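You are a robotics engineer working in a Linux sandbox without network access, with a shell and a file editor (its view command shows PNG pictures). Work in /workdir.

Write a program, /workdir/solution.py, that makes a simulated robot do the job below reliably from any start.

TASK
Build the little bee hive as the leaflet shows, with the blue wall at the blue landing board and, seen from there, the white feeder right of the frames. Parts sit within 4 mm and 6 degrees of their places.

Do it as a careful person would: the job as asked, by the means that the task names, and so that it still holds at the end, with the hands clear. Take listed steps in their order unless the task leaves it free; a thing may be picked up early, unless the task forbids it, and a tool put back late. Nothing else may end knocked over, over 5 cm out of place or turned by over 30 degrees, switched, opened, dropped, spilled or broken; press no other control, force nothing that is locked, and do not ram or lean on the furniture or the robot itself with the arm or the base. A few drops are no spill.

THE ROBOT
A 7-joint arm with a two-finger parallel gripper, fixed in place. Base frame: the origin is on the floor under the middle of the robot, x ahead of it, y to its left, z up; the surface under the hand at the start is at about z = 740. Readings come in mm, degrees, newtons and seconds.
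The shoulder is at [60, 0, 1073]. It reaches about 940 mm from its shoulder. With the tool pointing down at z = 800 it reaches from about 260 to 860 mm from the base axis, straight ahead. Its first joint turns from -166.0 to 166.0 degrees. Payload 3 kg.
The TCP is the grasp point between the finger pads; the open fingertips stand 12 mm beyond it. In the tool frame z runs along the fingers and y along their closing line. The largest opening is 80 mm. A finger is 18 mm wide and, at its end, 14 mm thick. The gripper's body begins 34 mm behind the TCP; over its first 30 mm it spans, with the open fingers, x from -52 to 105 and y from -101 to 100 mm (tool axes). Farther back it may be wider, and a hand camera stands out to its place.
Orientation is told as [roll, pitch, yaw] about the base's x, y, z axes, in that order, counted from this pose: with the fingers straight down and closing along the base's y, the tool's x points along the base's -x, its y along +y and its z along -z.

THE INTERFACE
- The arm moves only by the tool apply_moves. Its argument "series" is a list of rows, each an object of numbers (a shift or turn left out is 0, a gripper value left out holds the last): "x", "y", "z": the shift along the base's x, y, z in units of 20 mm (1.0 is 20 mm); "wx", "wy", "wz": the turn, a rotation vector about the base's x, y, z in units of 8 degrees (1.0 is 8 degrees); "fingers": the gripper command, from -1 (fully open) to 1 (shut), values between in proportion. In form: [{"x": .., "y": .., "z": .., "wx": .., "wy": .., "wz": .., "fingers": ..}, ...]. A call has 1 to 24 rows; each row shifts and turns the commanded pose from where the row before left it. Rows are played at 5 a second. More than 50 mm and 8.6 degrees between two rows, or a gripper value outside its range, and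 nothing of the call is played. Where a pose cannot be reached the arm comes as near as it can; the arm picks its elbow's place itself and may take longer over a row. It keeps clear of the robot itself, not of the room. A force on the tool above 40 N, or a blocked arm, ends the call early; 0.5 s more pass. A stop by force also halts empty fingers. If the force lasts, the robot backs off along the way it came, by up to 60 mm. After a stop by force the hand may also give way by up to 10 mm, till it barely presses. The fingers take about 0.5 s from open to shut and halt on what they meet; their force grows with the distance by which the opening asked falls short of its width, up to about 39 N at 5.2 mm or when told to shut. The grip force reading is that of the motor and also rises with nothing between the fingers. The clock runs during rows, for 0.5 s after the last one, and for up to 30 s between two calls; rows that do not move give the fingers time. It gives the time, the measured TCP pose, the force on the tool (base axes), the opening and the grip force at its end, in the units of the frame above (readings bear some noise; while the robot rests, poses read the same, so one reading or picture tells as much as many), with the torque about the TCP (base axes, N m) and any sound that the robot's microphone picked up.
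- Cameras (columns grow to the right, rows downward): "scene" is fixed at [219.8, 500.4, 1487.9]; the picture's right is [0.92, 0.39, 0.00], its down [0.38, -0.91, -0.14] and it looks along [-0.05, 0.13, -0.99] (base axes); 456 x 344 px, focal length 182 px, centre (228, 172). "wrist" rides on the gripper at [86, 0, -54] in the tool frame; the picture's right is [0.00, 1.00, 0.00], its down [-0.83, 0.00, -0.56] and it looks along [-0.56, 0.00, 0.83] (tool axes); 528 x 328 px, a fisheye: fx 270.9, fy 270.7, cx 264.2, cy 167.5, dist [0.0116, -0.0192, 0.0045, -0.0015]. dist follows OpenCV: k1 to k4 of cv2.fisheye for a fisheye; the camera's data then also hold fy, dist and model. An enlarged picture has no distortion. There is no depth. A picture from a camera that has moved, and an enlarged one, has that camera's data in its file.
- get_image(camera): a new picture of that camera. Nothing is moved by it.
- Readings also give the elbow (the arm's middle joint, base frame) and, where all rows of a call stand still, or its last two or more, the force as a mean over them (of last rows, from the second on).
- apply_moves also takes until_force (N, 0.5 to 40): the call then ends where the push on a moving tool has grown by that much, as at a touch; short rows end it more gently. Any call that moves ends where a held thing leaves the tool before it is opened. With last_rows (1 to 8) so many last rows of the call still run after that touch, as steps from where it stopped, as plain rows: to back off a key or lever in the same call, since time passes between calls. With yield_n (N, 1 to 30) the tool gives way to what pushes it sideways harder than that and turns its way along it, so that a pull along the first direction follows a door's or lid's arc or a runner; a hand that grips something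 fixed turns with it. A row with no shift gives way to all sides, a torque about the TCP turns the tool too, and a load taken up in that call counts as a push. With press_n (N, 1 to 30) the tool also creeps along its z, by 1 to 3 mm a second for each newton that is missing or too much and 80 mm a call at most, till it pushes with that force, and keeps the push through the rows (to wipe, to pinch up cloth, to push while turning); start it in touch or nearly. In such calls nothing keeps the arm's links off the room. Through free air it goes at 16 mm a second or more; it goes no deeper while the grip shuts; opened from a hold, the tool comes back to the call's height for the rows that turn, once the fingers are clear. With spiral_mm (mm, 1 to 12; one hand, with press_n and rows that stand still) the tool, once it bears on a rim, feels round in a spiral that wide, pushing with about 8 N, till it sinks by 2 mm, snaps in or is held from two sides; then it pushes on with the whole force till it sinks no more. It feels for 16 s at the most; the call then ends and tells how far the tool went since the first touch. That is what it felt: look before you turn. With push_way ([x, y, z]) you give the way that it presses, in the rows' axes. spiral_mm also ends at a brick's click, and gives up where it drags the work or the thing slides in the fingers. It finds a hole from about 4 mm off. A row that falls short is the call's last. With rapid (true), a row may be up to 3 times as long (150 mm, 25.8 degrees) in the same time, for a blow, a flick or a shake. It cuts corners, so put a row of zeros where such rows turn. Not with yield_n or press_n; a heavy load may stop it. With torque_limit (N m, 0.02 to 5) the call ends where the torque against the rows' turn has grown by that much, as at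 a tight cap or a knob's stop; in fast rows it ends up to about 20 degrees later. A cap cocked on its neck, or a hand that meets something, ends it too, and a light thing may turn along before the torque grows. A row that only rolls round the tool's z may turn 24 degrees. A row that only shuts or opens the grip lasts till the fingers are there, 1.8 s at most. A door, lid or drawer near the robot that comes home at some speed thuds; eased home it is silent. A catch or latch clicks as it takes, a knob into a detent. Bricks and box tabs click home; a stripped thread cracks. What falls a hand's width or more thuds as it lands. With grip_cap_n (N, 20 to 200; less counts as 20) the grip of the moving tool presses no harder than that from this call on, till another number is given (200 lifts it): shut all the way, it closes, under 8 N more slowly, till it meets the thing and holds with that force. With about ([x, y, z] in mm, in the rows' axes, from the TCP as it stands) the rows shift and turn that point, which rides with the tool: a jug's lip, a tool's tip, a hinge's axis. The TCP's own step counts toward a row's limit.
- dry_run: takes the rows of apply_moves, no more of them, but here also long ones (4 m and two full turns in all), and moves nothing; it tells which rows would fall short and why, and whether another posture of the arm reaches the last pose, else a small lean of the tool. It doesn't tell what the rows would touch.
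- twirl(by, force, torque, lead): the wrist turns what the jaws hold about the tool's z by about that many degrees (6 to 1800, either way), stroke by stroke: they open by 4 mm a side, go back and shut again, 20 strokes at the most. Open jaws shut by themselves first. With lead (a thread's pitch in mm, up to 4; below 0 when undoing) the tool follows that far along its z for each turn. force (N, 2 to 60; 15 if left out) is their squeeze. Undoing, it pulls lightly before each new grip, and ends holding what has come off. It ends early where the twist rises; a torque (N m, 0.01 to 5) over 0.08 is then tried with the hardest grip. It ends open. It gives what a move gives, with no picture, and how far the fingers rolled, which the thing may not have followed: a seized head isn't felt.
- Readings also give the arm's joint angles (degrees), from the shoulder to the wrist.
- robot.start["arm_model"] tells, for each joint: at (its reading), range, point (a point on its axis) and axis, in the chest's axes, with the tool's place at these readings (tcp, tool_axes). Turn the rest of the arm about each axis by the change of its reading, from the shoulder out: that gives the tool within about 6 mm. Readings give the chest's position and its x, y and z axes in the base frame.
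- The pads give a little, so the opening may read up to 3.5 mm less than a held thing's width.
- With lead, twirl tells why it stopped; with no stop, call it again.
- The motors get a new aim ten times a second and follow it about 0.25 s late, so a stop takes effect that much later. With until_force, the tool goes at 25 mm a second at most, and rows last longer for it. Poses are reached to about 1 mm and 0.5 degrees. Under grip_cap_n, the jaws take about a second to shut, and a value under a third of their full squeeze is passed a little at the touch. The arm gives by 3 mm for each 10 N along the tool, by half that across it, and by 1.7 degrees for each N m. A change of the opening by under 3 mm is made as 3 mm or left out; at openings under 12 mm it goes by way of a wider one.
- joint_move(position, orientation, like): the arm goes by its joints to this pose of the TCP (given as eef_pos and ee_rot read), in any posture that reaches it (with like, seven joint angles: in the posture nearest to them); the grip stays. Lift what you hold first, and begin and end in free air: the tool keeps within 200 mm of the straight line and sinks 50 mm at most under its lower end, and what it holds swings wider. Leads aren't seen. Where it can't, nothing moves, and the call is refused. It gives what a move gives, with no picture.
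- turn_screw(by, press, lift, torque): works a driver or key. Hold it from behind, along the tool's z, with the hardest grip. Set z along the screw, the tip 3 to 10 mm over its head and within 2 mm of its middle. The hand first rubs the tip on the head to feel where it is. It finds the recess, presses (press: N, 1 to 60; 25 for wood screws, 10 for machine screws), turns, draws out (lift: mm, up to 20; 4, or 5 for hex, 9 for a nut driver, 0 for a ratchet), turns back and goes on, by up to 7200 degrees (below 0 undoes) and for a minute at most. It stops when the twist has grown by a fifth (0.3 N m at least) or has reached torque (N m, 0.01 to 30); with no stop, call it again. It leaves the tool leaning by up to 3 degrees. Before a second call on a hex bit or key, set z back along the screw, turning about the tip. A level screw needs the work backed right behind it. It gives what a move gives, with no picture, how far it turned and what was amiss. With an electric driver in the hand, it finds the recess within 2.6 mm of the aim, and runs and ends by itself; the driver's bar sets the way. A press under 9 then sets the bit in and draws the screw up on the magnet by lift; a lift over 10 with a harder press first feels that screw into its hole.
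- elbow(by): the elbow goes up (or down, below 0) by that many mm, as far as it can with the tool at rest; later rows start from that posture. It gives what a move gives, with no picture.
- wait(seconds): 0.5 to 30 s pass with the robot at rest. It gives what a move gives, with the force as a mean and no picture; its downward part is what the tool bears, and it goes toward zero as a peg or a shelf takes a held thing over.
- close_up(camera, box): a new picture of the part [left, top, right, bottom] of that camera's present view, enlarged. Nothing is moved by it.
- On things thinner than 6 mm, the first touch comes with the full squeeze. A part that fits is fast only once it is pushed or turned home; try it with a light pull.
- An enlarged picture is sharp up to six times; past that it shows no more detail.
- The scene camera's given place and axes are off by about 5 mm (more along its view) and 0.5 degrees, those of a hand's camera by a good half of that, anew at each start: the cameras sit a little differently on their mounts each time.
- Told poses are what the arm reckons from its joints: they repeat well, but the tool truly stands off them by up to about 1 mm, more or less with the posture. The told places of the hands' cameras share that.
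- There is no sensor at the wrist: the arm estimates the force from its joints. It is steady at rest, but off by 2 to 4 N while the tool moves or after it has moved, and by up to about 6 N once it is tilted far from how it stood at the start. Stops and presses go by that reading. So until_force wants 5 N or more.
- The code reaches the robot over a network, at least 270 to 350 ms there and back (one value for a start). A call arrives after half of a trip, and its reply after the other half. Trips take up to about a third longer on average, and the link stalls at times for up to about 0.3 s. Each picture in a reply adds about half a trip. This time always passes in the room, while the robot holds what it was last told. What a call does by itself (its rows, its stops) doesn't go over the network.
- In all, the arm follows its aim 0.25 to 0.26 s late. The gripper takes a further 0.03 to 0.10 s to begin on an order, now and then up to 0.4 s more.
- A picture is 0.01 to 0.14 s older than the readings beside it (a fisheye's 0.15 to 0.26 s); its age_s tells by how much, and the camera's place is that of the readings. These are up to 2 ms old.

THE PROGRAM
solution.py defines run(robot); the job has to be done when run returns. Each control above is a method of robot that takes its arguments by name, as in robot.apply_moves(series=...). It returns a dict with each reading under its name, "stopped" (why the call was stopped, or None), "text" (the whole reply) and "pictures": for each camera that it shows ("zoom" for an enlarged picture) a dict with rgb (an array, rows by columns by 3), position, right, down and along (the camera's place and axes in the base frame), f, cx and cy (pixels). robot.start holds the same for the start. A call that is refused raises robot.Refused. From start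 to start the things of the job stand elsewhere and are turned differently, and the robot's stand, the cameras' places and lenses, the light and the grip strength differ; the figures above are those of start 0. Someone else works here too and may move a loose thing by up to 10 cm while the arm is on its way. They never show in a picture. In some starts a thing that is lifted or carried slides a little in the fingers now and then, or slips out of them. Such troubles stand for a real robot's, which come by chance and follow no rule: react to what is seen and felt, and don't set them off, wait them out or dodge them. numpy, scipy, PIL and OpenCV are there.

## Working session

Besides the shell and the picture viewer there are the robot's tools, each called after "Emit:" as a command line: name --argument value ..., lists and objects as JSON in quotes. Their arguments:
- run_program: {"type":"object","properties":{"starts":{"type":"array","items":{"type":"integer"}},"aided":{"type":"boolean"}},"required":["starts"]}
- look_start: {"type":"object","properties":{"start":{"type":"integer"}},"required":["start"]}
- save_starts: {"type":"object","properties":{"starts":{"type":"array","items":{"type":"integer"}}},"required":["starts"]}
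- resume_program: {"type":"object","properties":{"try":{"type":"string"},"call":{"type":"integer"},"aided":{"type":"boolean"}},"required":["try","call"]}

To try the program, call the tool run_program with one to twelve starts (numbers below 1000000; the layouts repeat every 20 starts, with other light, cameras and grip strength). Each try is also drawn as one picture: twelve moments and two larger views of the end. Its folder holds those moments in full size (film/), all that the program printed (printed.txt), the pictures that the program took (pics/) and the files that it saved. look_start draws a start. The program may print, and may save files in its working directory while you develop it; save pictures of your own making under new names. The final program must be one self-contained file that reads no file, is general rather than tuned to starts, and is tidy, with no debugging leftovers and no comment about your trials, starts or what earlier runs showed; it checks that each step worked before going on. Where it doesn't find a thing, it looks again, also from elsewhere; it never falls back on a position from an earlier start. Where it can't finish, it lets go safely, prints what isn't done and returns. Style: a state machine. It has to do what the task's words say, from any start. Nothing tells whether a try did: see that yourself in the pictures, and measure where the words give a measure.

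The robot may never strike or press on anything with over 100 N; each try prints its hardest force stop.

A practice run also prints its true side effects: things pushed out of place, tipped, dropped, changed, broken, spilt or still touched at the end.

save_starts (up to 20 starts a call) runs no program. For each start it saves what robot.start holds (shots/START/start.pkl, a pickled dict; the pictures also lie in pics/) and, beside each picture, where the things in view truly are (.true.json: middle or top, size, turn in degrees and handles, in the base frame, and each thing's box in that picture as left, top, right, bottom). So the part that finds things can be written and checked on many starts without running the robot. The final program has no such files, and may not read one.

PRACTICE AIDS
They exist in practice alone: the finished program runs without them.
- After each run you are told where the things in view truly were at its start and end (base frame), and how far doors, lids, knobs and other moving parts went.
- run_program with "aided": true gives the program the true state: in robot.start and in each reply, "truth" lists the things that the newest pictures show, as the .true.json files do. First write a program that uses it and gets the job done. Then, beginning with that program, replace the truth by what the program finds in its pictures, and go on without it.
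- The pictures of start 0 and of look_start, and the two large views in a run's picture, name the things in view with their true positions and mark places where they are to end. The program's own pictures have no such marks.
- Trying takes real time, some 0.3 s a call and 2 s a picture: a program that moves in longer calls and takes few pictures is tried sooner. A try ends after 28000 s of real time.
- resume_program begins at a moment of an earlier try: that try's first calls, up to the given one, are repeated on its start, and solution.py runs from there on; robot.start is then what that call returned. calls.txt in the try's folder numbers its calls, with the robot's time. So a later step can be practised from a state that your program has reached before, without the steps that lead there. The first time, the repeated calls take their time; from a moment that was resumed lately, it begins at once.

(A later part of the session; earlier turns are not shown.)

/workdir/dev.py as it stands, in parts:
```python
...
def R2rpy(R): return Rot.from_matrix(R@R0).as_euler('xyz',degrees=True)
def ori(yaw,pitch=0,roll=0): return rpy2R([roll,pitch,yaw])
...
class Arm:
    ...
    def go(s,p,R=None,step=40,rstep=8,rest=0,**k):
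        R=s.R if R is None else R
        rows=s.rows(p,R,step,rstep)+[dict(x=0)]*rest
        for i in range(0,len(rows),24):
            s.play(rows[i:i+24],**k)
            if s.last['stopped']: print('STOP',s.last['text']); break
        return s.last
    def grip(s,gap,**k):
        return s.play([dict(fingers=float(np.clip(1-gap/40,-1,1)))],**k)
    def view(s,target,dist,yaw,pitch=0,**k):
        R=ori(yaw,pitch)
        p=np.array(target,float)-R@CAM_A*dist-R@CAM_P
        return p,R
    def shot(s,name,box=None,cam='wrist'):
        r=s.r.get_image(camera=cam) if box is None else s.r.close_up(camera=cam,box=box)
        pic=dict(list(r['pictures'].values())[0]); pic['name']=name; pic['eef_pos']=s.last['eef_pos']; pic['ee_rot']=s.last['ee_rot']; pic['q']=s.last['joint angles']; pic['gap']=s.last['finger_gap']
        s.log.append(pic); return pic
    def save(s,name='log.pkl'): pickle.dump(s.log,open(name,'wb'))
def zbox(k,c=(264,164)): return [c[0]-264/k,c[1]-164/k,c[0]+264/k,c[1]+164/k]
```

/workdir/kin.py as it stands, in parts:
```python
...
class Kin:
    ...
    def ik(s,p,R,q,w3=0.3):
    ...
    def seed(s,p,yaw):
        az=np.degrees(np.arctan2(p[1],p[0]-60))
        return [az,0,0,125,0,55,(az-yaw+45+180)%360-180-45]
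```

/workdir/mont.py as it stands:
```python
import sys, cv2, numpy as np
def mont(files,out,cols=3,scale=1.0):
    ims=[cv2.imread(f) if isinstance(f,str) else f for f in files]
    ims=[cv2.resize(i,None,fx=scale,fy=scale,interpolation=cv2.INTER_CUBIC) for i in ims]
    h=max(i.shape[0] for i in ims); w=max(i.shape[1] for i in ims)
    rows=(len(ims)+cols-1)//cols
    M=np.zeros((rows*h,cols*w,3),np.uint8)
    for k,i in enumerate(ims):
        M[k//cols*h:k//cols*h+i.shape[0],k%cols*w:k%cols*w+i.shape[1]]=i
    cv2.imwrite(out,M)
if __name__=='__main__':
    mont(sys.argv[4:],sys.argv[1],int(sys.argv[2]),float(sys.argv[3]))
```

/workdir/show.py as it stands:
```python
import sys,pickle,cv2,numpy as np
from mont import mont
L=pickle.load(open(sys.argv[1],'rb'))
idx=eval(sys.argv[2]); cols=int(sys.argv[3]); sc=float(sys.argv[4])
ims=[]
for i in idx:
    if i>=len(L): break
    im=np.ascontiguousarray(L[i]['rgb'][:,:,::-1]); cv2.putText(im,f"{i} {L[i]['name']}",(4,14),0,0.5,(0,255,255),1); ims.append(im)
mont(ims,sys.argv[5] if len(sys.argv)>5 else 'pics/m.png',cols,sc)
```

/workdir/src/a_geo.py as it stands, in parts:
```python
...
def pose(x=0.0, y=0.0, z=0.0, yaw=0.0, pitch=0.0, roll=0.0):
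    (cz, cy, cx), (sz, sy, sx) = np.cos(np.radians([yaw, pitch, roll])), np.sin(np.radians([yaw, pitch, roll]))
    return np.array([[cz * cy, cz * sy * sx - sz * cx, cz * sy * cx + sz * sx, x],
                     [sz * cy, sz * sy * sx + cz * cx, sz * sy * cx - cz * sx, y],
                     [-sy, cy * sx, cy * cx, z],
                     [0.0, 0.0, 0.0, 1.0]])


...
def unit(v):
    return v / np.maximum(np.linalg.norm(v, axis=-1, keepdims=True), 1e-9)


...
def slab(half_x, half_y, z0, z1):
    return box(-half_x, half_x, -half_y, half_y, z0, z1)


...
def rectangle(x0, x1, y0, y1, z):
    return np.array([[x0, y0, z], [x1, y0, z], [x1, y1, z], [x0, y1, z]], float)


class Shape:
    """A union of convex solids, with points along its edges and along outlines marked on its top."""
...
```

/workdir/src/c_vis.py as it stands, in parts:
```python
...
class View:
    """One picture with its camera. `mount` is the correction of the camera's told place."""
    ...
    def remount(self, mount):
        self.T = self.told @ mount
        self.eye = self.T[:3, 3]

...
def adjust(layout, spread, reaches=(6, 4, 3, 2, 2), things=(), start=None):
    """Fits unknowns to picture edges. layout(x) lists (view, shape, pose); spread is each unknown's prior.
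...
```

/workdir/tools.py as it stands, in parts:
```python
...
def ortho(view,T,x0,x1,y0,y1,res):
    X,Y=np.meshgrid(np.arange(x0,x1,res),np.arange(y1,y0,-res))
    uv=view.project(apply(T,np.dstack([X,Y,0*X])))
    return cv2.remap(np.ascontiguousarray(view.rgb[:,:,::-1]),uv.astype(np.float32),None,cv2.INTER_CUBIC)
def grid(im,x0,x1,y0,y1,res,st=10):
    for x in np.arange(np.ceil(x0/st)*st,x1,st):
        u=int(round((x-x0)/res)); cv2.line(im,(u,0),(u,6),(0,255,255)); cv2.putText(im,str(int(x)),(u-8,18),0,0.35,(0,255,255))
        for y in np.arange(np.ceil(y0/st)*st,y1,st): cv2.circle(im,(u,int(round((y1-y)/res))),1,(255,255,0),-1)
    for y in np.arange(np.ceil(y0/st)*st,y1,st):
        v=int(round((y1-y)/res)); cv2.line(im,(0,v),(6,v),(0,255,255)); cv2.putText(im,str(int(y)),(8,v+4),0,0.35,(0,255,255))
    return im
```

View /workdir/pics/m.png

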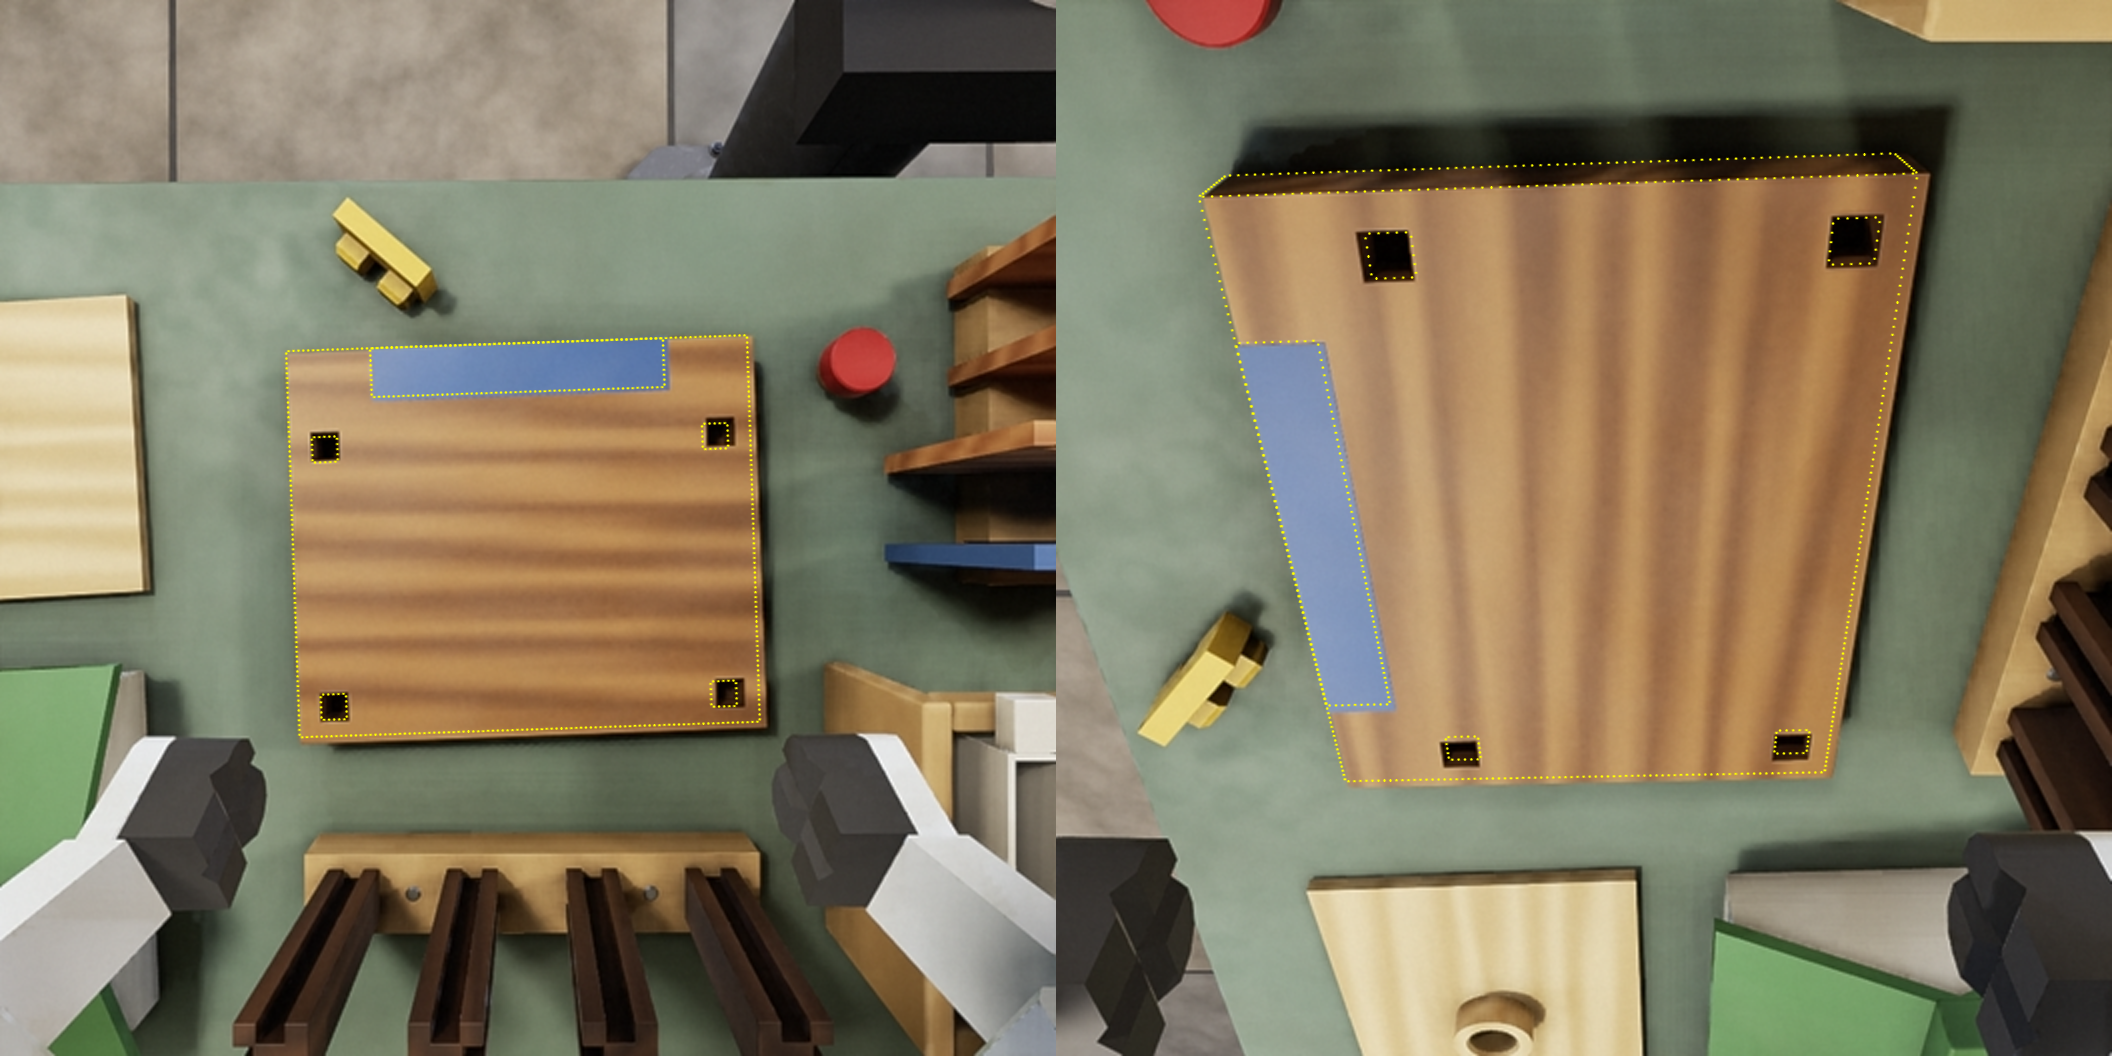

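```bash
cd /workdir; cat > t1.py <<'E'
from tools import *
import copy
L=pickle.load(open('runs/004_start1/log.pkl','rb'))
def dimfit(layout,spread,reaches,start=None):
    return adjust(layout,spread,reaches,start=start)
class Warp(Shape):
    pass
def floor(d):
    hx,yf,yb,h,bx,by=np.array([100,-48,84,7,75,-74])+d
    return Shape([slab(118,99,0,24)],[rectangle(x-h,x+h,y-h,y+h,24) for x in(-hx,hx) for y in (yf,yb)]+[rectangle(-bx,bx,-99,by,24)],step=3.17)
C=Shape([slab(113,79,0,6)])
idx=(0,1,2,3,4,10,12,15,16,19,20,21,27,28,30,32,33,34,35,36)
V=[View(L[i]) for i in idx]
f0=[v.f.copy() for v in V]; c0=[v.c.copy() for v in V]
def mount(x):
    M=np.eye(4); M[:3,:3]=Rotation.from_rotvec(x[3:6],degrees=True).as_matrix(); M[:3,3]=x[:3]; return M
def layout(x):
    F=floor(x[12:18]); out=[]
    for v,f,c in zip(V,f0,c0):
        v.remount(mount(x)); v.f=f*(1+x[18]/100); v.c=c+(x[19:21] if v.dist is not None else x[21:23])
        out.append((v,F,pose(415+x[6],-302+x[7],740,-88+x[8])))
        out.append((v,C,pose(368+x[9],-623+x[10],740+x[23],-87+x[11])))
    return out
sp=[5,5,5,1,1,1, 1,1,1, 1,1,1, 1,1,1,1,1,1, 1e-3,1e-3,1e-3,1e-3,1e-3,2]
x,sh,er=adjust(layout,sp,(12,10,8,6,4,3,2,2))
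np.set_printoptions(suppress=True,precision=2,linewidth=200)
print(x,sh)
sp[18]=2; sp[19:23]=[1,1,1,1]
x,sh,er=adjust(layout,sp,(4,3,2,2),start=x)
print(x,sh); print(er)
for (v,F,T),i in zip(layout(x)[::2],idx):
    y,sh,er=adjust(lambda y:[(v,F,pose(*y[:3])@T@pose(yaw=y[3]))],[1,1,1,1],(3,2,2))
    print(i,L[i]['name'],y,round(sh,2),er)
E
time python3 t1.py
```

```text
[ 2.06  0.06  4.72  0.17 -0.03  0.17 -0.63  0.58 -0.12 -0.05  0.5   0.05 -0.03 -2.91 -2.86  0.08  0.01  1.09 -0.    0.    0.   -0.    0.    0.74] 0.9122486288848263
[ 1.97  0.15  5.05  0.16 -0.03  0.17 -0.65  0.57 -0.12 -0.07  0.49  0.05 -0.03 -2.92 -2.85  0.08  0.01  1.08 -0.1  -0.05  0.1  -0.08  0.2   0.76] 0.9121505376344086
[0.1  0.1  0.16 0.02 0.03 0.01 0.04 0.04 0.02 0.05 0.06 0.03 0.08 0.13 0.11 0.05 0.14 0.07 0.04 0.12 0.11 0.2  0.18 0.09]
0 floor_top [-0.42 -0.25  0.82 -0.01] 1.0 [0.1  0.11 0.23 0.07]
1 floor_top [-0.12  0.01  0.32  0.02] 1.0 [0.07 0.08 0.18 0.05]
2 floor_obl [-0.36  0.01  0.08 -0.05] 1.0 [0.14 0.17 0.3  0.09]
3 floor_obl [-0.13 -0.44 -0.23 -0.02] 1.0 [0.07 0.08 0.17 0.04]
4 post1_top [-0.09  0.33 -0.04 -0.05] 1.0 [0.13 0.19 0.37 0.08]
10 post_side [ 0.67  0.09 -0.06 -0.05] 1.0 [0.12 0.1  0.16 0.05]
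12 walls_top [-0.05 -0.2  -0.12  0.01] 0.64 [0.29 0.42 0.83 0.13]
15 frames_top [ 0.22  0.11  0.33 -0.05] 0.84 [0.28 0.35 0.46 0.13]
16 frames_top [ 0.15  0.19  0.66 -0.04] 0.92 [0.19 0.21 0.33 0.09]
19 frames_side2 [ 0.67 -0.22  0.72 -0.06] 0.86 [0.26 0.19 0.39 0.12]
20 frames_side2 [ 0.11  0.18 -0.04 -0.  ] 1.0 [0.19 0.25 0.71 0.11]
21 block_top [-0.1   0.34  0.53 -0.05] 0.88 [0.09 0.12 0.18 0.06]
27 crown_top [-0.42 -0.6   1.61 -0.04] 0.95 [0.12 0.3  0.34 0.09]
28 crown_top [ 0.03  0.46 -0.2   0.01] 0.88 [0.36 0.55 0.8  0.11]
30 crown_side [ 0.09 -0.57 -0.06  0.15] 0.98 [0.8  0.24 0.63 0.17]
32 roof_top [ 0.44  0.04  0.07 -0.16] 1.0 [0.46 0.43 0.94 0.3 ]
33 roof_side [ 0.55 -0.58  1.11 -0.02] 0.99 [0.16 0.28 0.33 0.11]
34 roof_side [ 0.93  0.05  0.32 -0.01] 1.0 [0.53 0.46 0.72 0.13]
35 roof_end [0.19 0.17 0.33 0.01] 0.98 [0.22 0.23 0.31 0.11]
36 roof_end [ 0.26  0.06 -0.02 -0.12] 0.99 [0.24 0.46 0.82 0.13]
real	0m4.104s
user	0m5.205s
sys	0m0.264s
```

```bash
cd /workdir; cat >> tools.py <<'E'
def mount(x):
    M=np.eye(4); M[:3,:3]=Rotation.from_rotvec(x[3:6],degrees=True).as_matrix(); M[:3,3]=x[:3]; return M
np.set_printoptions(suppress=True,precision=2,linewidth=200)
def og(v,T,x0,x1,y0,y1,res,st=10,label=''):
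    im=grid(ortho(v,T,x0,x1,y0,y1,res),x0,x1,y0,y1,res,st); cv2.putText(im,label,(40,im.shape[0]-8),0,0.5,(255,255,255)); return im
def tri(obs):
    A=np.zeros((3,3));b=np.zeros(3)
    for v,uv in obs:
        d=unit(v.T[:3,:3]@np.r_[(np.array(uv)-v.c)/v.f,1]); Pm=np.eye(3)-np.outer(d,d); A+=Pm; b+=Pm@v.eye
    return np.linalg.solve(A,b)
E
cat > t2.py <<'E'
from tools import *
L=pickle.load(open('runs/004_start1/log.pkl','rb'))
M=mount([2.0,0.1,4.9,0.17,-0.03,0.17]); V=[View(l,M) for l in L]
ims=[og(V[5],pose(593,-210,869,-90),-32,32,-22,22,0.1,5,'post top'),
 og(V[14],pose(426.5,-20,851,-90,0,90),-100,28,-58,30,0.2,10,'blue wall face'),
 og(V[16],pose(417.5,-20,851,-90,0,90)@pose(0,0,-9),-100,28,-58,30,0.2,10,'blue wall face'),
 og(V[22],pose(268,-378,764,-131),-32,32,-22,22,0.1,5,'block top'),
 og(V[26],pose(268,-378,740,-131)@pose(0,-0.5,0,0,0,90),-32,32,-14,30,0.1,5,'block plate inner face'),
 og(V[22],pose(268,-378,751,-131),-32,32,-22,22,0.1,5,'block z=11'),
 og(V[29],pose(368,-622.5,762,-87),-32,32,-22,22,0.1,5,'ring'),
 og(V[16],pose(553,-104,841,-90),-34,94,-8,80,0.2,10,'feeder top')[:, :],
 og(V[20],pose(553,-104,841,0),-90,38,-30,58,0.2,10,'feeder top'),
]
mont(ims,'pics/m.png',3)
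E
python3 t2.py
```

```text
(no output)
```

View /workdir/pics/m.png

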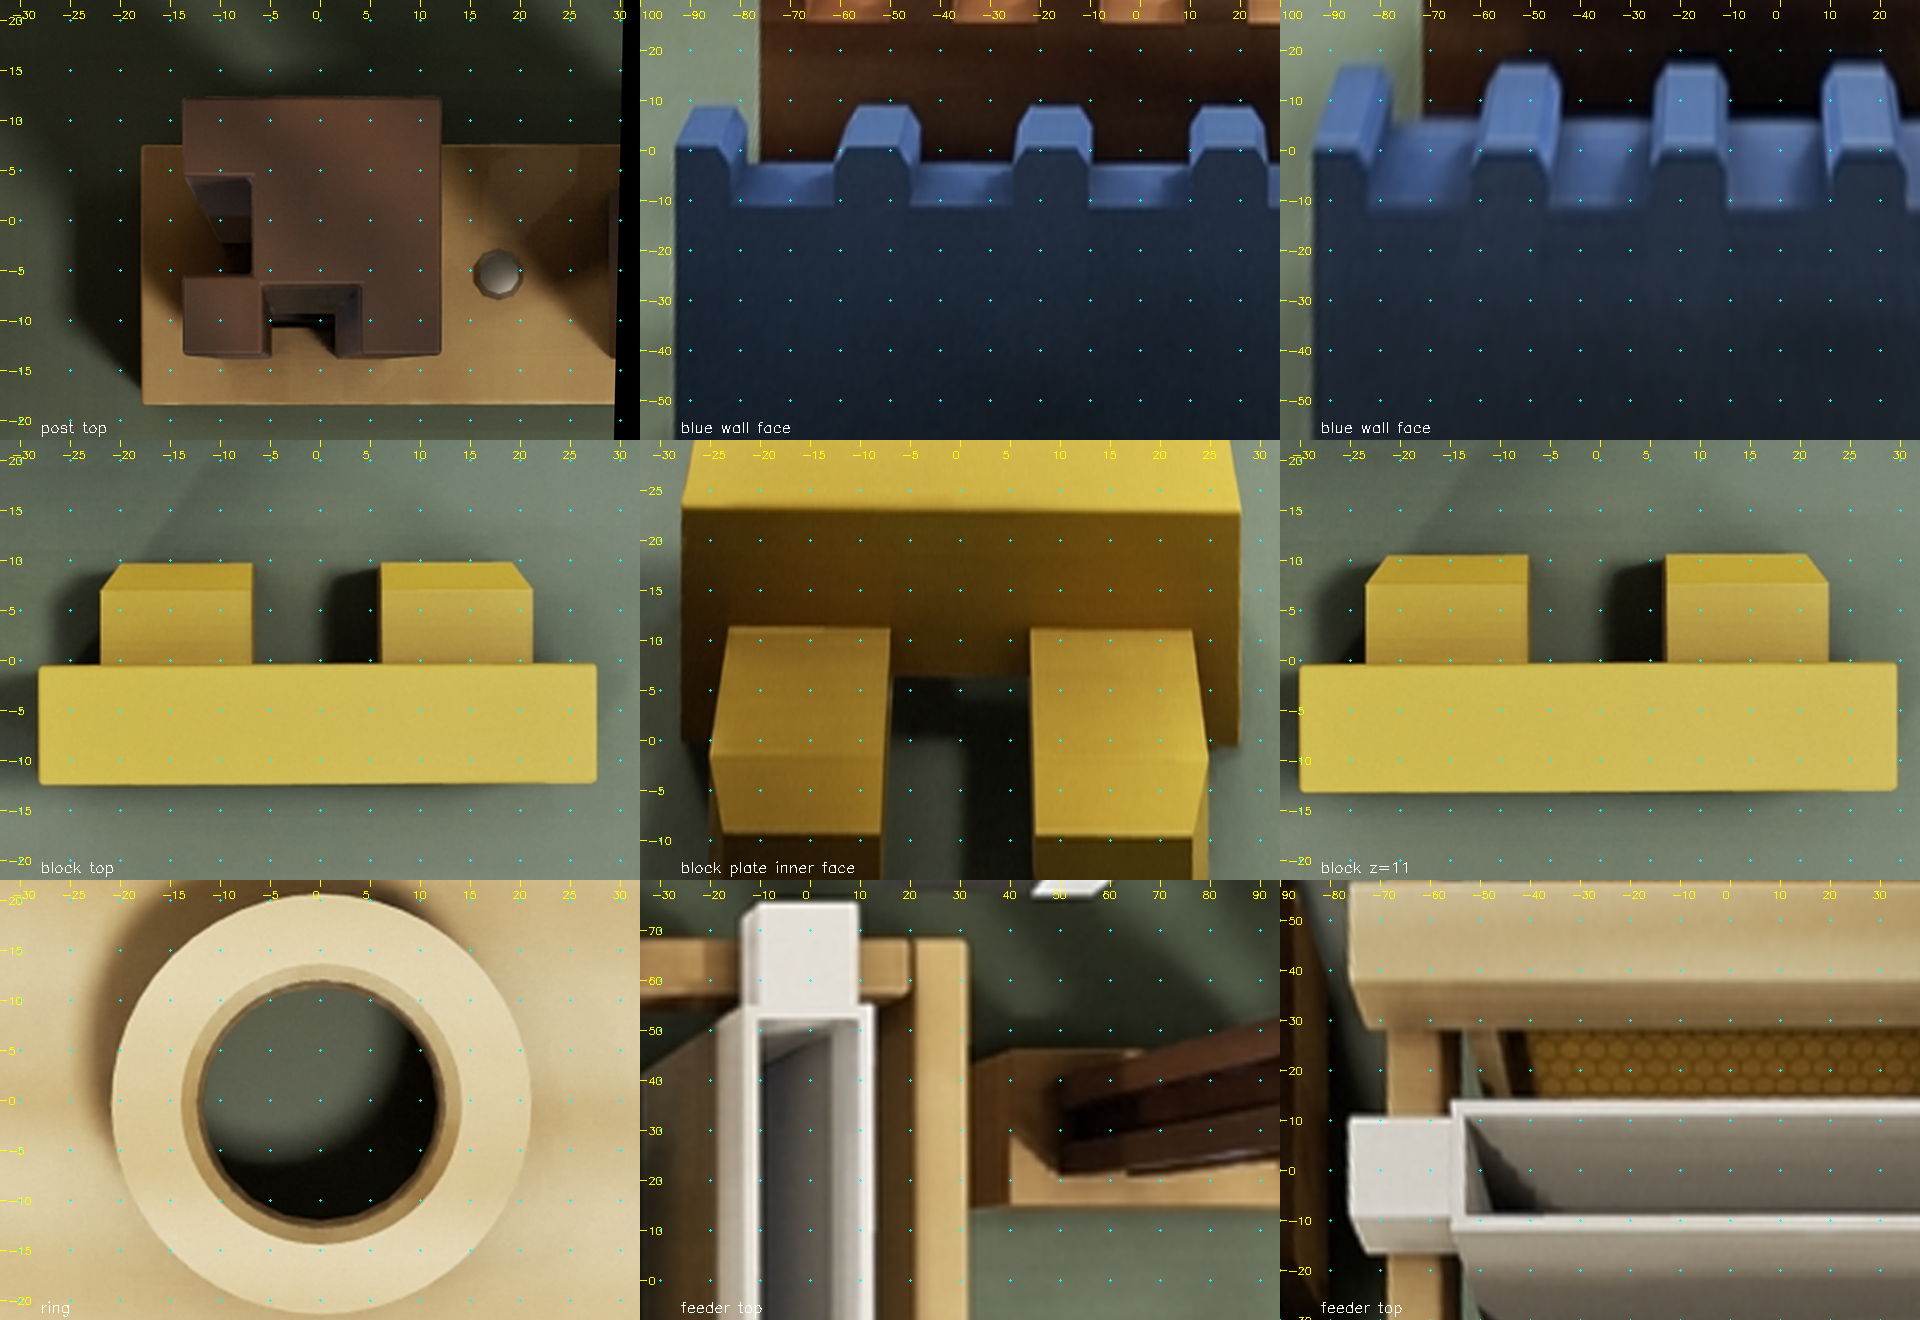

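```bash
cd /workdir; cat > t3.py <<'E'
from tools import *
L=pickle.load(open('runs/004_start1/log.pkl','rb'))
M=mount([2.0,0.1,4.9,0.17,-0.03,0.17]); V=[View(l,M) for l in L]
k=2112/1932
def P(i,u,v): 
    j=i-24; return (V[i],(u*k-528*(j%4),v*k-528*(j//4)))
# rough points
print('eave near',tri([P(34,1311,1134),P(36,129,1690)]))
print('ridge near',tri([P(34,1307,1244),P(36,244,1739)]))
print('ridge far',tri([P(34,1047,1251),P(36,253,1897)]))
print('eave far',tri([P(34,1032,1146),P(36,177,1851)]))
print('skirt',tri([P(34,1296,1127),P(36,151,1668)]))
print('plug',tri([(V[1],(957-528,181)),(V[12],(116,237))]))
print('leaf corner',tri([(V[16],(204,941-528)),(V[18],(1256-1056,901-528))]), tri([(V[10],(1090-1056,1374-1056)),P(34,1272,1269)]))
E
python3 t3.py
```

```text
eave near [ 475.46 -503.09  774.58]
ridge near [ 564.46 -499.21  829.24]
ridge far [ 574.41 -758.61  829.7 ]
eave far [ 486.53 -761.48  775.15]
skirt [ 486.88 -508.24  742.  ]
plug [ 325.45 -133.81  764.5 ]
leaf corner [726.49 -80.73 745.46] [ 717.68 -500.79  747.44]
```

```bash
cd /workdir; cat > t3.py <<'E'
from tools import *
L=pickle.load(open('runs/004_start1/log.pkl','rb'))
M=mount([2.0,0.1,4.9,0.17,-0.03,0.17]); V=[View(l,M) for l in L]
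T=pose(579.5,-628.5,740,-87.7)
def side(v,T,xo,y0,y1,z0,z1,res,lab):
    return og(v,T@pose(xo,0,0,90,0,90),y0,y1,z0,z1,res,10,lab)
ims=[side(V[36],T,-130,-112,112,-10,100,0.25,'roof end plane -130'),side(V[36],T,-121,-112,112,-10,100,0.25,'roof end plane -121'),
 og(V[36],T@pose(0,0,90),-150,74,-55,55,0.25,10,'roof z=90'),
 og(V[12],pose(325.5,-133.8,765),-28,28,-22,22,0.1,5,'plug'),
]
mont(ims,'pics/m.png',2)
E
python3 t3.py
```

```text
(no output)
```

View /workdir/pics/m.png

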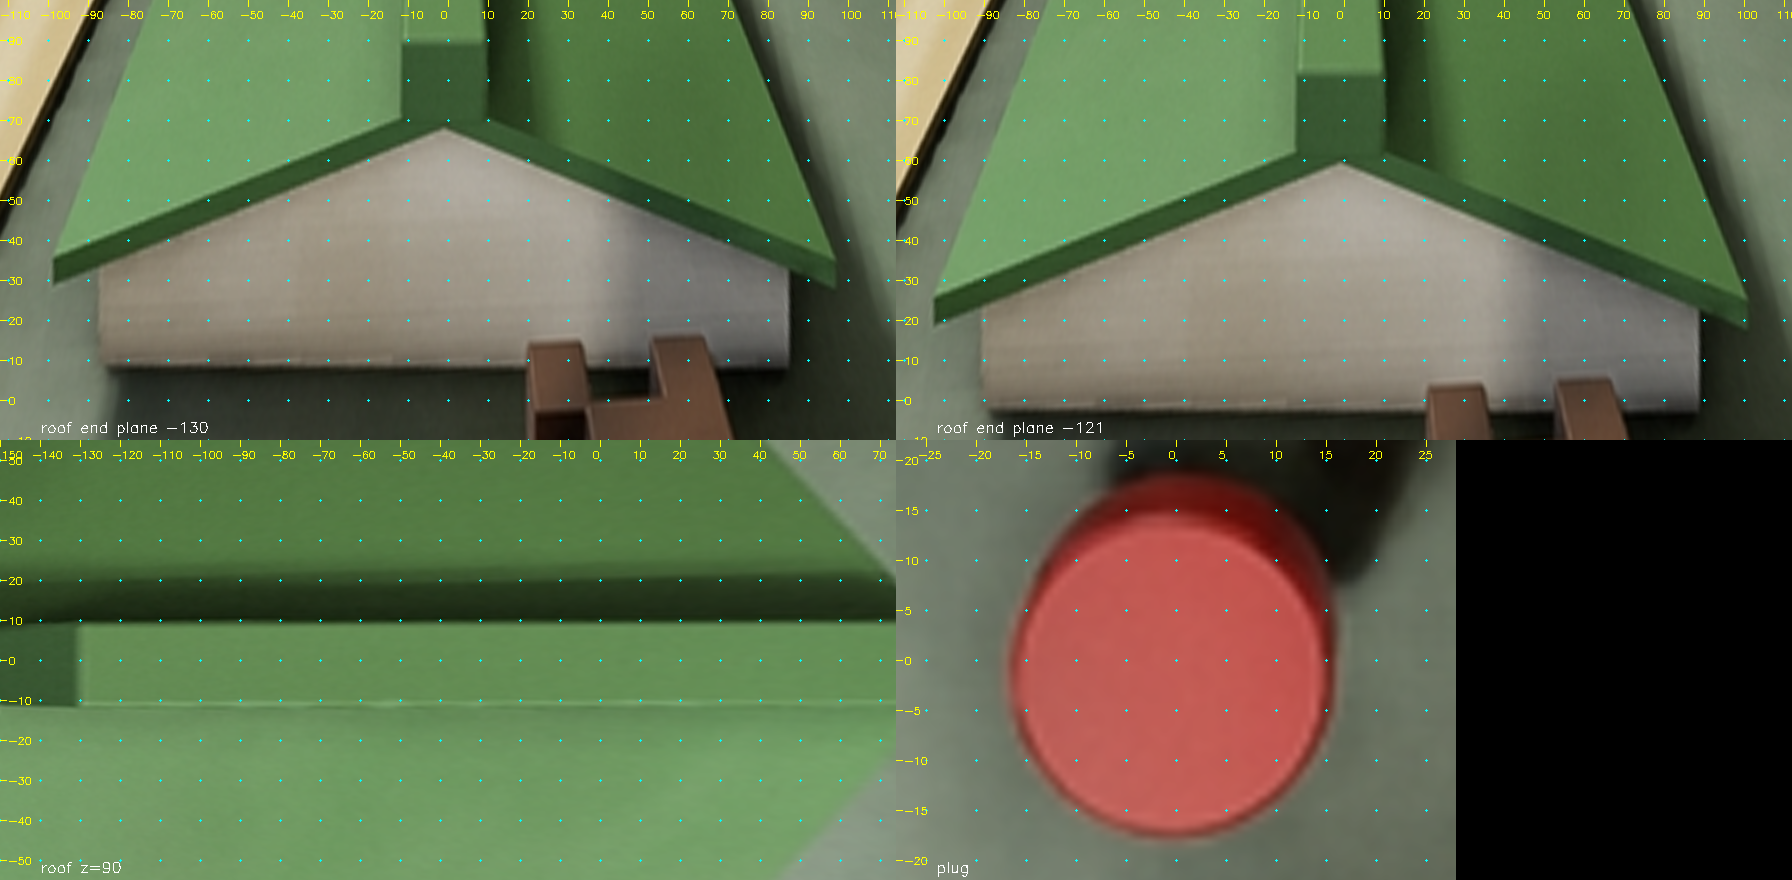

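```bash
cd /workdir; cat > e3.py <<'E'
def run(robot):
    a=Arm(robot); k=Kin(robot.start)
    def brief(tag): 
        l=a.last; print(tag,l['eef_pos'],l['ee_rot'],'F',l['ft_force'],'gap',l['finger_gap'],l['finger_force'],l['stopped'] and l['stopped'][:50])
    def jm(p,R,yaw,seed=None):
        q,e=k.ik(np.array(p,float),R,k.seed(p,yaw) if seed is None else seed)
        try:
            a.last=robot.joint_move(position=list(map(float,p)),orientation=list(map(float,R2rpy(R))),like=list(map(float,q)))
        except robot.Refused as ex:
            print('refused',ex,np.round(q),e); return False
        return True
    sc=robot.start['pictures']['scene']
    def sshot(name,P,k_):
        d=np.array(P)-sc['position']; z=d@sc['along']; u=sc['cx']+sc['f']*d@sc['right']/z; v=sc['cy']+sc['f']*d@sc['down']/z
        a.shot(name,[max(0,u-228/k_),max(0,v-172/k_),min(456,u+228/k_),min(344,v+172/k_)],'scene')
    def fine(p,R):
        for i in range(2): a.go(p,R,rest=1)
    parts=[('post',[593,-270,860],0,44,75,5),('end',[284,-20,842],90,30,60,3),('blue',[422,-20,838],90,30,60,2.2),('frame',[553,-10,835],0,34,45,2.5),('feeder',[553,-104,835],0,38,45,2.5),
           ('plug',[325,-134,761],-90,50,10,6),('crown',[368,-622.5,760],-87,60,10,2),('roof',[579.5,-628.5,825],-87.7,44,50,1.7)]
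    for name,p,yaw,gap,ln,kk in parts:
        p=np.array(p,float); R=ori(yaw)
        if name=='plug': continue
        jm([p[0],p[1],1020],R,yaw); a.grip(gap); a.go(p+[0,0,30],R); fine(p+[0,0,30],R); a.go(p,R,step=10,until_force=12); fine(p,R); brief(name+' at')
        a.grip(0); brief('gripped'); a.go(p+[0,0,25],R,step=5); brief('up'); a.go([p[0],p[1],1020],R,rest=3); brief('high')
        a.shot(name+' inhand',[164,70,364,270])
        P=np.array([400,-400,1090.])
        Rs=Rot.from_euler('z',-90,degrees=True).as_matrix()@Rot.from_euler('y',-80,degrees=True).as_matrix()@ori(90)
        if name in('roof','crown'):
            P=np.array([400,-370,1070.]); Rs=Rot.from_euler('z',-110,degrees=True).as_matrix()@Rot.from_euler('y',-110,degrees=True).as_matrix()@ori(90)
        jm([400,-300,1080],ori(0),0)
        if jm(P,Rs,0,[-20,-10,0,120,100,100,-45]):
            brief('show'); sshot(name,a.p+Rs[:,2]*ln,kk); 
            if name not in('roof','crown'): sshot(name,a.p+Rs[:,2]*(ln+35),4 if name!='post' else 6)
            else: sshot(name,a.p+Rs[:,2]*ln+Rs[:,0]*90+Rs[:,1]*50,4)
        jm([400,-300,1080],ori(0),0)
        jm([p[0],p[1],1020],R,yaw); a.go(p+[0,0,40],R); fine(p+[0,0,40],R); a.go(p-[0,0,1],R,step=4,until_force=8); brief('back'); a.grip(gap); a.go([p[0],p[1],1020],R)
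    p=np.array([325,-134,761.]); R=ori(-90)
    jm([325,-160,1000],R,-90)
    for yaw,pitch in((-90,-10),(-90,20),(-135,-10),(-179,-10)):
        pp,R=a.view([325,-134,755],260,yaw,pitch); jm(pp,R,yaw); a.shot('plug',zbox(6))
    a.save()
E
sed -i "s/print('STOP',s.last\['text'\]); //" dev.py; cat dev.py kin.py e3.py > solution.py
```

```text
(no output)
```

Emit:
run_program --starts '[1]'

```text
start 1: the program ran to its end; ended at 310 s after 177 calls; force stops 1, the hardest at 40 N; side effects: none; picture: runs/006_start1/film.png
truly, at the start (base frame, mm): hive floor board middle [415.0, -302.0, 752.0], turned -88.0 degrees; corner post middle [593.0, -210.0, 807.0], turned -90.0 degrees; corner post middle [593.0, -270.0, 807.0], turned 0.0 degrees; corner post middle [593.0, -330.0, 807.0], turned -90.0 degrees; corner post middle [593.0, -390.0, 807.0], turned 0.0 degrees; end wall middle [284.0, -20.0, 798.0], turned -90.0 degrees; end wall middle [330.0, -20.0, 798.0], turned -90.0 degrees; notched wall middle [376.0, -20.0, 798.0], turned -90.0 degrees; entrance wall middle [422.0, -20.0, 798.0], turned -90.0 degrees; comb frame middle [553.0, 84.0, 796.0], turned -90.0 degrees; comb frame middle [553.0, 37.0, 796.0], turned -90.0 degrees; comb frame middle [553.0, -10.0, 796.0], turned -90.0 degrees; comb frame middle [553.0, -57.0, 796.0], turned -90.0 degrees; syrup feeder middle [553.0, -104.0, 798.0], turned -90.0 degrees; entrance block middle [268.0, -378.0, 752.0], turned -131.0 degrees; crown board middle [368.0, -623.0, 751.0], turned -87.0 degrees
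truly, at the end (base frame, mm): hive floor board middle [415.0, -302.0, 752.0], turned -88.0 degrees; corner post middle [593.0, -210.0, 807.0], turned -90.0 degrees; corner post middle [592.0, -271.0, 807.0], turned 0.0 degrees; corner post middle [593.0, -330.0, 807.0], turned -90.0 degrees; corner post middle [593.0, -390.0, 807.0], turned 0.0 degrees; end wall middle [284.0, -20.0, 798.0], turned -90.0 degrees; end wall middle [330.0, -20.0, 798.0], turned -90.0 degrees; notched wall middle [376.0, -20.0, 798.0], turned -90.0 degrees; entrance wall middle [421.0, -20.0, 799.0], turned -90.0 degrees; comb frame middle [553.0, 37.0, 796.0], turned -90.0 degrees; comb frame middle [554.0, -11.0, 796.0], turned -90.0 degrees; comb frame middle [553.0, -57.0, 796.0], turned -90.0 degrees; syrup feeder middle [553.0, -105.0, 798.0], turned -90.0 degrees; entrance block middle [268.0, -378.0, 752.0], turned -131.0 degrees; crown board middle [367.0, -623.0, 751.0], turned -88.0 degrees; cork bung middle [326.0, -134.0, 755.0], turned -141.0 degrees
 -1.6, 1.2] gap 8.4 40.0 None
frame at [553.1, -9.9, 834.8] [0.1, -0.1, 0.0] F [-1.6, 1.7, 0.5] gap 34.4 0.1 None
gripped [553.0, -9.9, 834.8] [0.1, -0.1, 0.0] F [-1.8, 1.3, 1.0] gap 19.9 39.9 None
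up [552.9, -10.0, 859.7] [0.1, -0.1, 0.0] F [-1.5, -1.6, -1.7] gap 19.9 39.9 None
high [552.7, -9.9, 1020.6] [0.0, -0.1, 0.0] F [-1.3, -0.1, 0.6] gap 19.9 40.1 None
show [399.7, -399.7, 1090.2] [-80.0, 0.1, 0.2] F [0.2, -0.4, -1.2] gap 19.9 39.8 None
refused it found no way there; nothing moved [-41. -17.  -0. 135.  -0.  61. -41.] 9.937728605074787e-05
back [553.3, -10.6, 834.7] [0.0, 0.0, 0.0] F [-0.6, 0.8, 2.1] gap 19.9 39.9 None
feeder at [553.7, -103.7, 841.6] [-0.4, -0.1, 0.0] F [-5.0, 5.3, 30.4] gap 37.2 0.0 None
gripped [553.3, -108.5, 841.8] [-0.5, 0.0, -0.5] F [-3.9, 2.5, 5.2] gap 25.3 40.2 stopped in row 1: the force on the tool passed its
up [554.0, -103.9, 859.9] [-0.5, 0.0, 0.0] F [0.9, 0.5, -1.1] gap 25.3 39.7 None
high [552.8, -104.0, 1019.9] [0.2, 0.2, -0.1] F [-0.9, -0.3, -1.7] gap 25.3 40.0 None
show [400.3, -400.3, 1090.2] [-79.8, -0.1, 0.3] F [-0.6, -0.1, -1.4] gap 25.3 40.5 None
back [553.1, -104.4, 842.3] [0.2, -0.1, 0.0] F [-1.0, -0.8, 1.2] gap 25.3 40.2 stopped in row 11: the force on the tool changed b
crown at [368.0, -622.7, 760.6] [0.2, 0.2, -86.6] F [-0.2, 0.0, -0.4] gap 60.3 0.2 None
gripped [367.9, -622.6, 760.5] [0.2, 0.2, -86.6] F [-0.5, 0.1, -0.4] gap 41.5 39.6 None
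up [367.8, -622.7, 784.6] [0.0, -0.1, -87.0] F [-1.7, -1.5, -1.0] gap 41.5 40.0 None
high [368.0, -622.1, 1020.4] [0.0, -0.1, -87.0] F [0.8, 0.1, -1.1] gap 41.5 40.1 None
refused it found no way there; nothing moved [-111.   98.   75.  143.  134.  141.  -22.] 0.010594156672052196
back [367.5, -623.1, 760.5] [0.2, -0.3, -87.4] F [-0.2, 1.4, 3.0] gap 41.7 40.2 None
refused it found no way there; nothing moved [-50.  66.   0.  22.  -0.  92.  37.] 27.72386047207926
roof at [573.0, -624.0, 845.1] [0.0, -0.2, -87.5] F [-0.1, -0.7, 2.1] gap 43.6 0.1 None
gripped [572.9, -624.0, 845.1] [0.0, -0.2, -87.9] F [0.7, -0.6, 2.6] gap 0.0 31.1 None
up [572.9, -623.9, 846.2] [0.0, -0.2, -87.9] F [-0.6, 0.6, 0.2] gap 0.0 30.9 None
high [573.6, -623.6, 892.2] [0.1, -0.3, -87.9] F [-0.5, -0.6, 1.1] gap 0.0 31.2 None
show [399.7, -370.0, 1070.3] [-110.0, -0.1, -20.1] F [-0.7, -0.5, -2.1] gap 0.0 30.6 None
refused it found no way there; nothing moved [-50.  66.   0.  22.  -0.  92.  37.] 27.72386047207926
back [574.8, -622.5, 853.4] [-0.2, -0.3, -86.6] F [-1.1, 0.6, 0.3] gap 0.0 30.9 None
```

```bash
cd /workdir; head -30 runs/006_start1/printed.txt | cut -c1-200; python3 show.py runs/006_start1/log.pkl "[1,2,4,5,7,8,10,11,13,14,16,17,19,20]" 4 1 pics/m.png
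```

```text
post at [593.3, -270.7, 860.1] [0.0, 0.0, 0.0] F [-0.9, 0.9, 1.5] gap 43.9 0.1 None
gripped [593.3, -270.7, 860.1] [0.0, 0.0, 0.0] F [-0.9, 1.0, 1.5] gap 25.9 40.4 None
up [592.6, -269.9, 884.8] [0.0, 0.0, 0.0] F [-1.3, 0.4, -1.0] gap 25.9 40.1 None
high [593.0, -269.9, 1019.8] [0.0, 0.0, 0.0] F [-1.2, -0.4, 0.0] gap 25.9 40.5 None
show [400.3, -400.4, 1089.9] [-79.8, 0.2, 0.0] F [-0.4, 0.5, -1.2] gap 25.9 40.2 None
back [592.7, -270.0, 860.1] [-0.1, 0.0, 0.1] F [-0.1, -0.4, 0.8] gap 25.9 40.0 None
end at [283.8, -19.9, 993.4] [-0.2, 0.0, 89.9] F [-1.1, -0.8, 0.9] gap 30.0 0.0 None
gripped [283.8, -19.9, 993.4] [-0.2, 0.0, 89.9] F [-1.1, -0.9, 0.9] gap 0.0 31.2 None
up [283.8, -19.9, 993.4] [-0.2, 0.0, 89.9] F [-1.1, -0.8, 1.0] gap 0.0 30.7 None
high [284.3, -20.2, 1020.4] [0.2, -0.2, 89.9] F [0.3, -0.4, -0.2] gap 0.0 31.5 None
show [399.9, -399.9, 1090.0] [-80.0, -0.1, 0.0] F [-0.7, -0.8, -1.2] gap 0.0 30.7 None
back [284.0, -20.0, 994.1] [-0.1, -0.1, 90.0] F [-1.2, 0.1, 0.0] gap 0.0 31.6 None
blue at [422.4, -20.2, 838.1] [0.1, -0.5, 90.1] F [-0.9, 0.8, -0.8] gap 30.0 0.1 None
gripped [422.3, -20.2, 838.1] [0.1, -0.5, 90.1] F [-0.9, 0.9, -0.7] gap 8.4 40.2 None
up [421.3, -20.4, 863.3] [0.0, 0.2, 89.7] F [-2.5, 1.1, -1.5] gap 8.4 40.0 None
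high [422.6, -20.1, 1020.8] [0.0, -0.1, 90.1] F [-0.8, 1.1, -1.3] gap 8.4 39.4 None
show [400.1, -400.4, 1089.7] [-79.9, 0.2, -0.1] F [-0.4, 0.1, -3.6] gap 8.4 40.6 None
refused it found no way there; nothing moved [-41. -17.  -0. 135.  -0.  61. -41.] 9.937728605074787e-05
back [421.7, -20.3, 838.2] [0.1, -0.1, 90.1] F [-1.0, -1.6, 1.2] gap 8.4 40.0 None
frame at [553.1, -9.9, 834.8] [0.1, -0.1, 0.0] F [-1.6, 1.7, 0.5] gap 34.4 0.1 None
gripped [553.0, -9.9, 834.8] [0.1, -0.1, 0.0] F [-1.8, 1.3, 1.0] gap 19.9 39.9 None
up [552.9, -10.0, 859.7] [0.1, -0.1, 0.0] F [-1.5, -1.6, -1.7] gap 19.9 39.9 None
high [552.7, -9.9, 1020.6] [0.0, -0.1, 0.0] F [-1.3, -0.1, 0.6] gap 19.9 40.1 None
show [399.7, -399.7, 1090.2] [-80.0, 0.1, 0.2] F [0.2, -0.4, -1.2] gap 19.9 39.8 None
refused it found no way there; nothing moved [-41. -17.  -0. 135.  -0.  61. -41.] 9.937728605074787e-05
back [553.3, -10.6, 834.7] [0.0, 0.0, 0.0] F [-0.6, 0.8, 2.1] gap 19.9 39.9 None
feeder at [553.7, -103.7, 841.6] [-0.4, -0.1, 0.0] F [-5.0, 5.3, 30.4] gap 37.2 0.0 None
gripped [553.3, -108.5, 841.8] [-0.5, 0.0, -0.5] F [-3.9, 2.5, 5.2] gap 25.3 40.2 stopped in row 1: the force on the tool passed its
up [554.0, -103.9, 859.9] [-0.5, 0.0, 0.0] F [0.9, 0.5, -1.1] gap 25.3 39.7 None
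high [552.8, -104.0, 1019.9] [0.2, 0.2, -0.1] F [-0.9, -0.3, -1.7] gap 25.3 40.0 None
```

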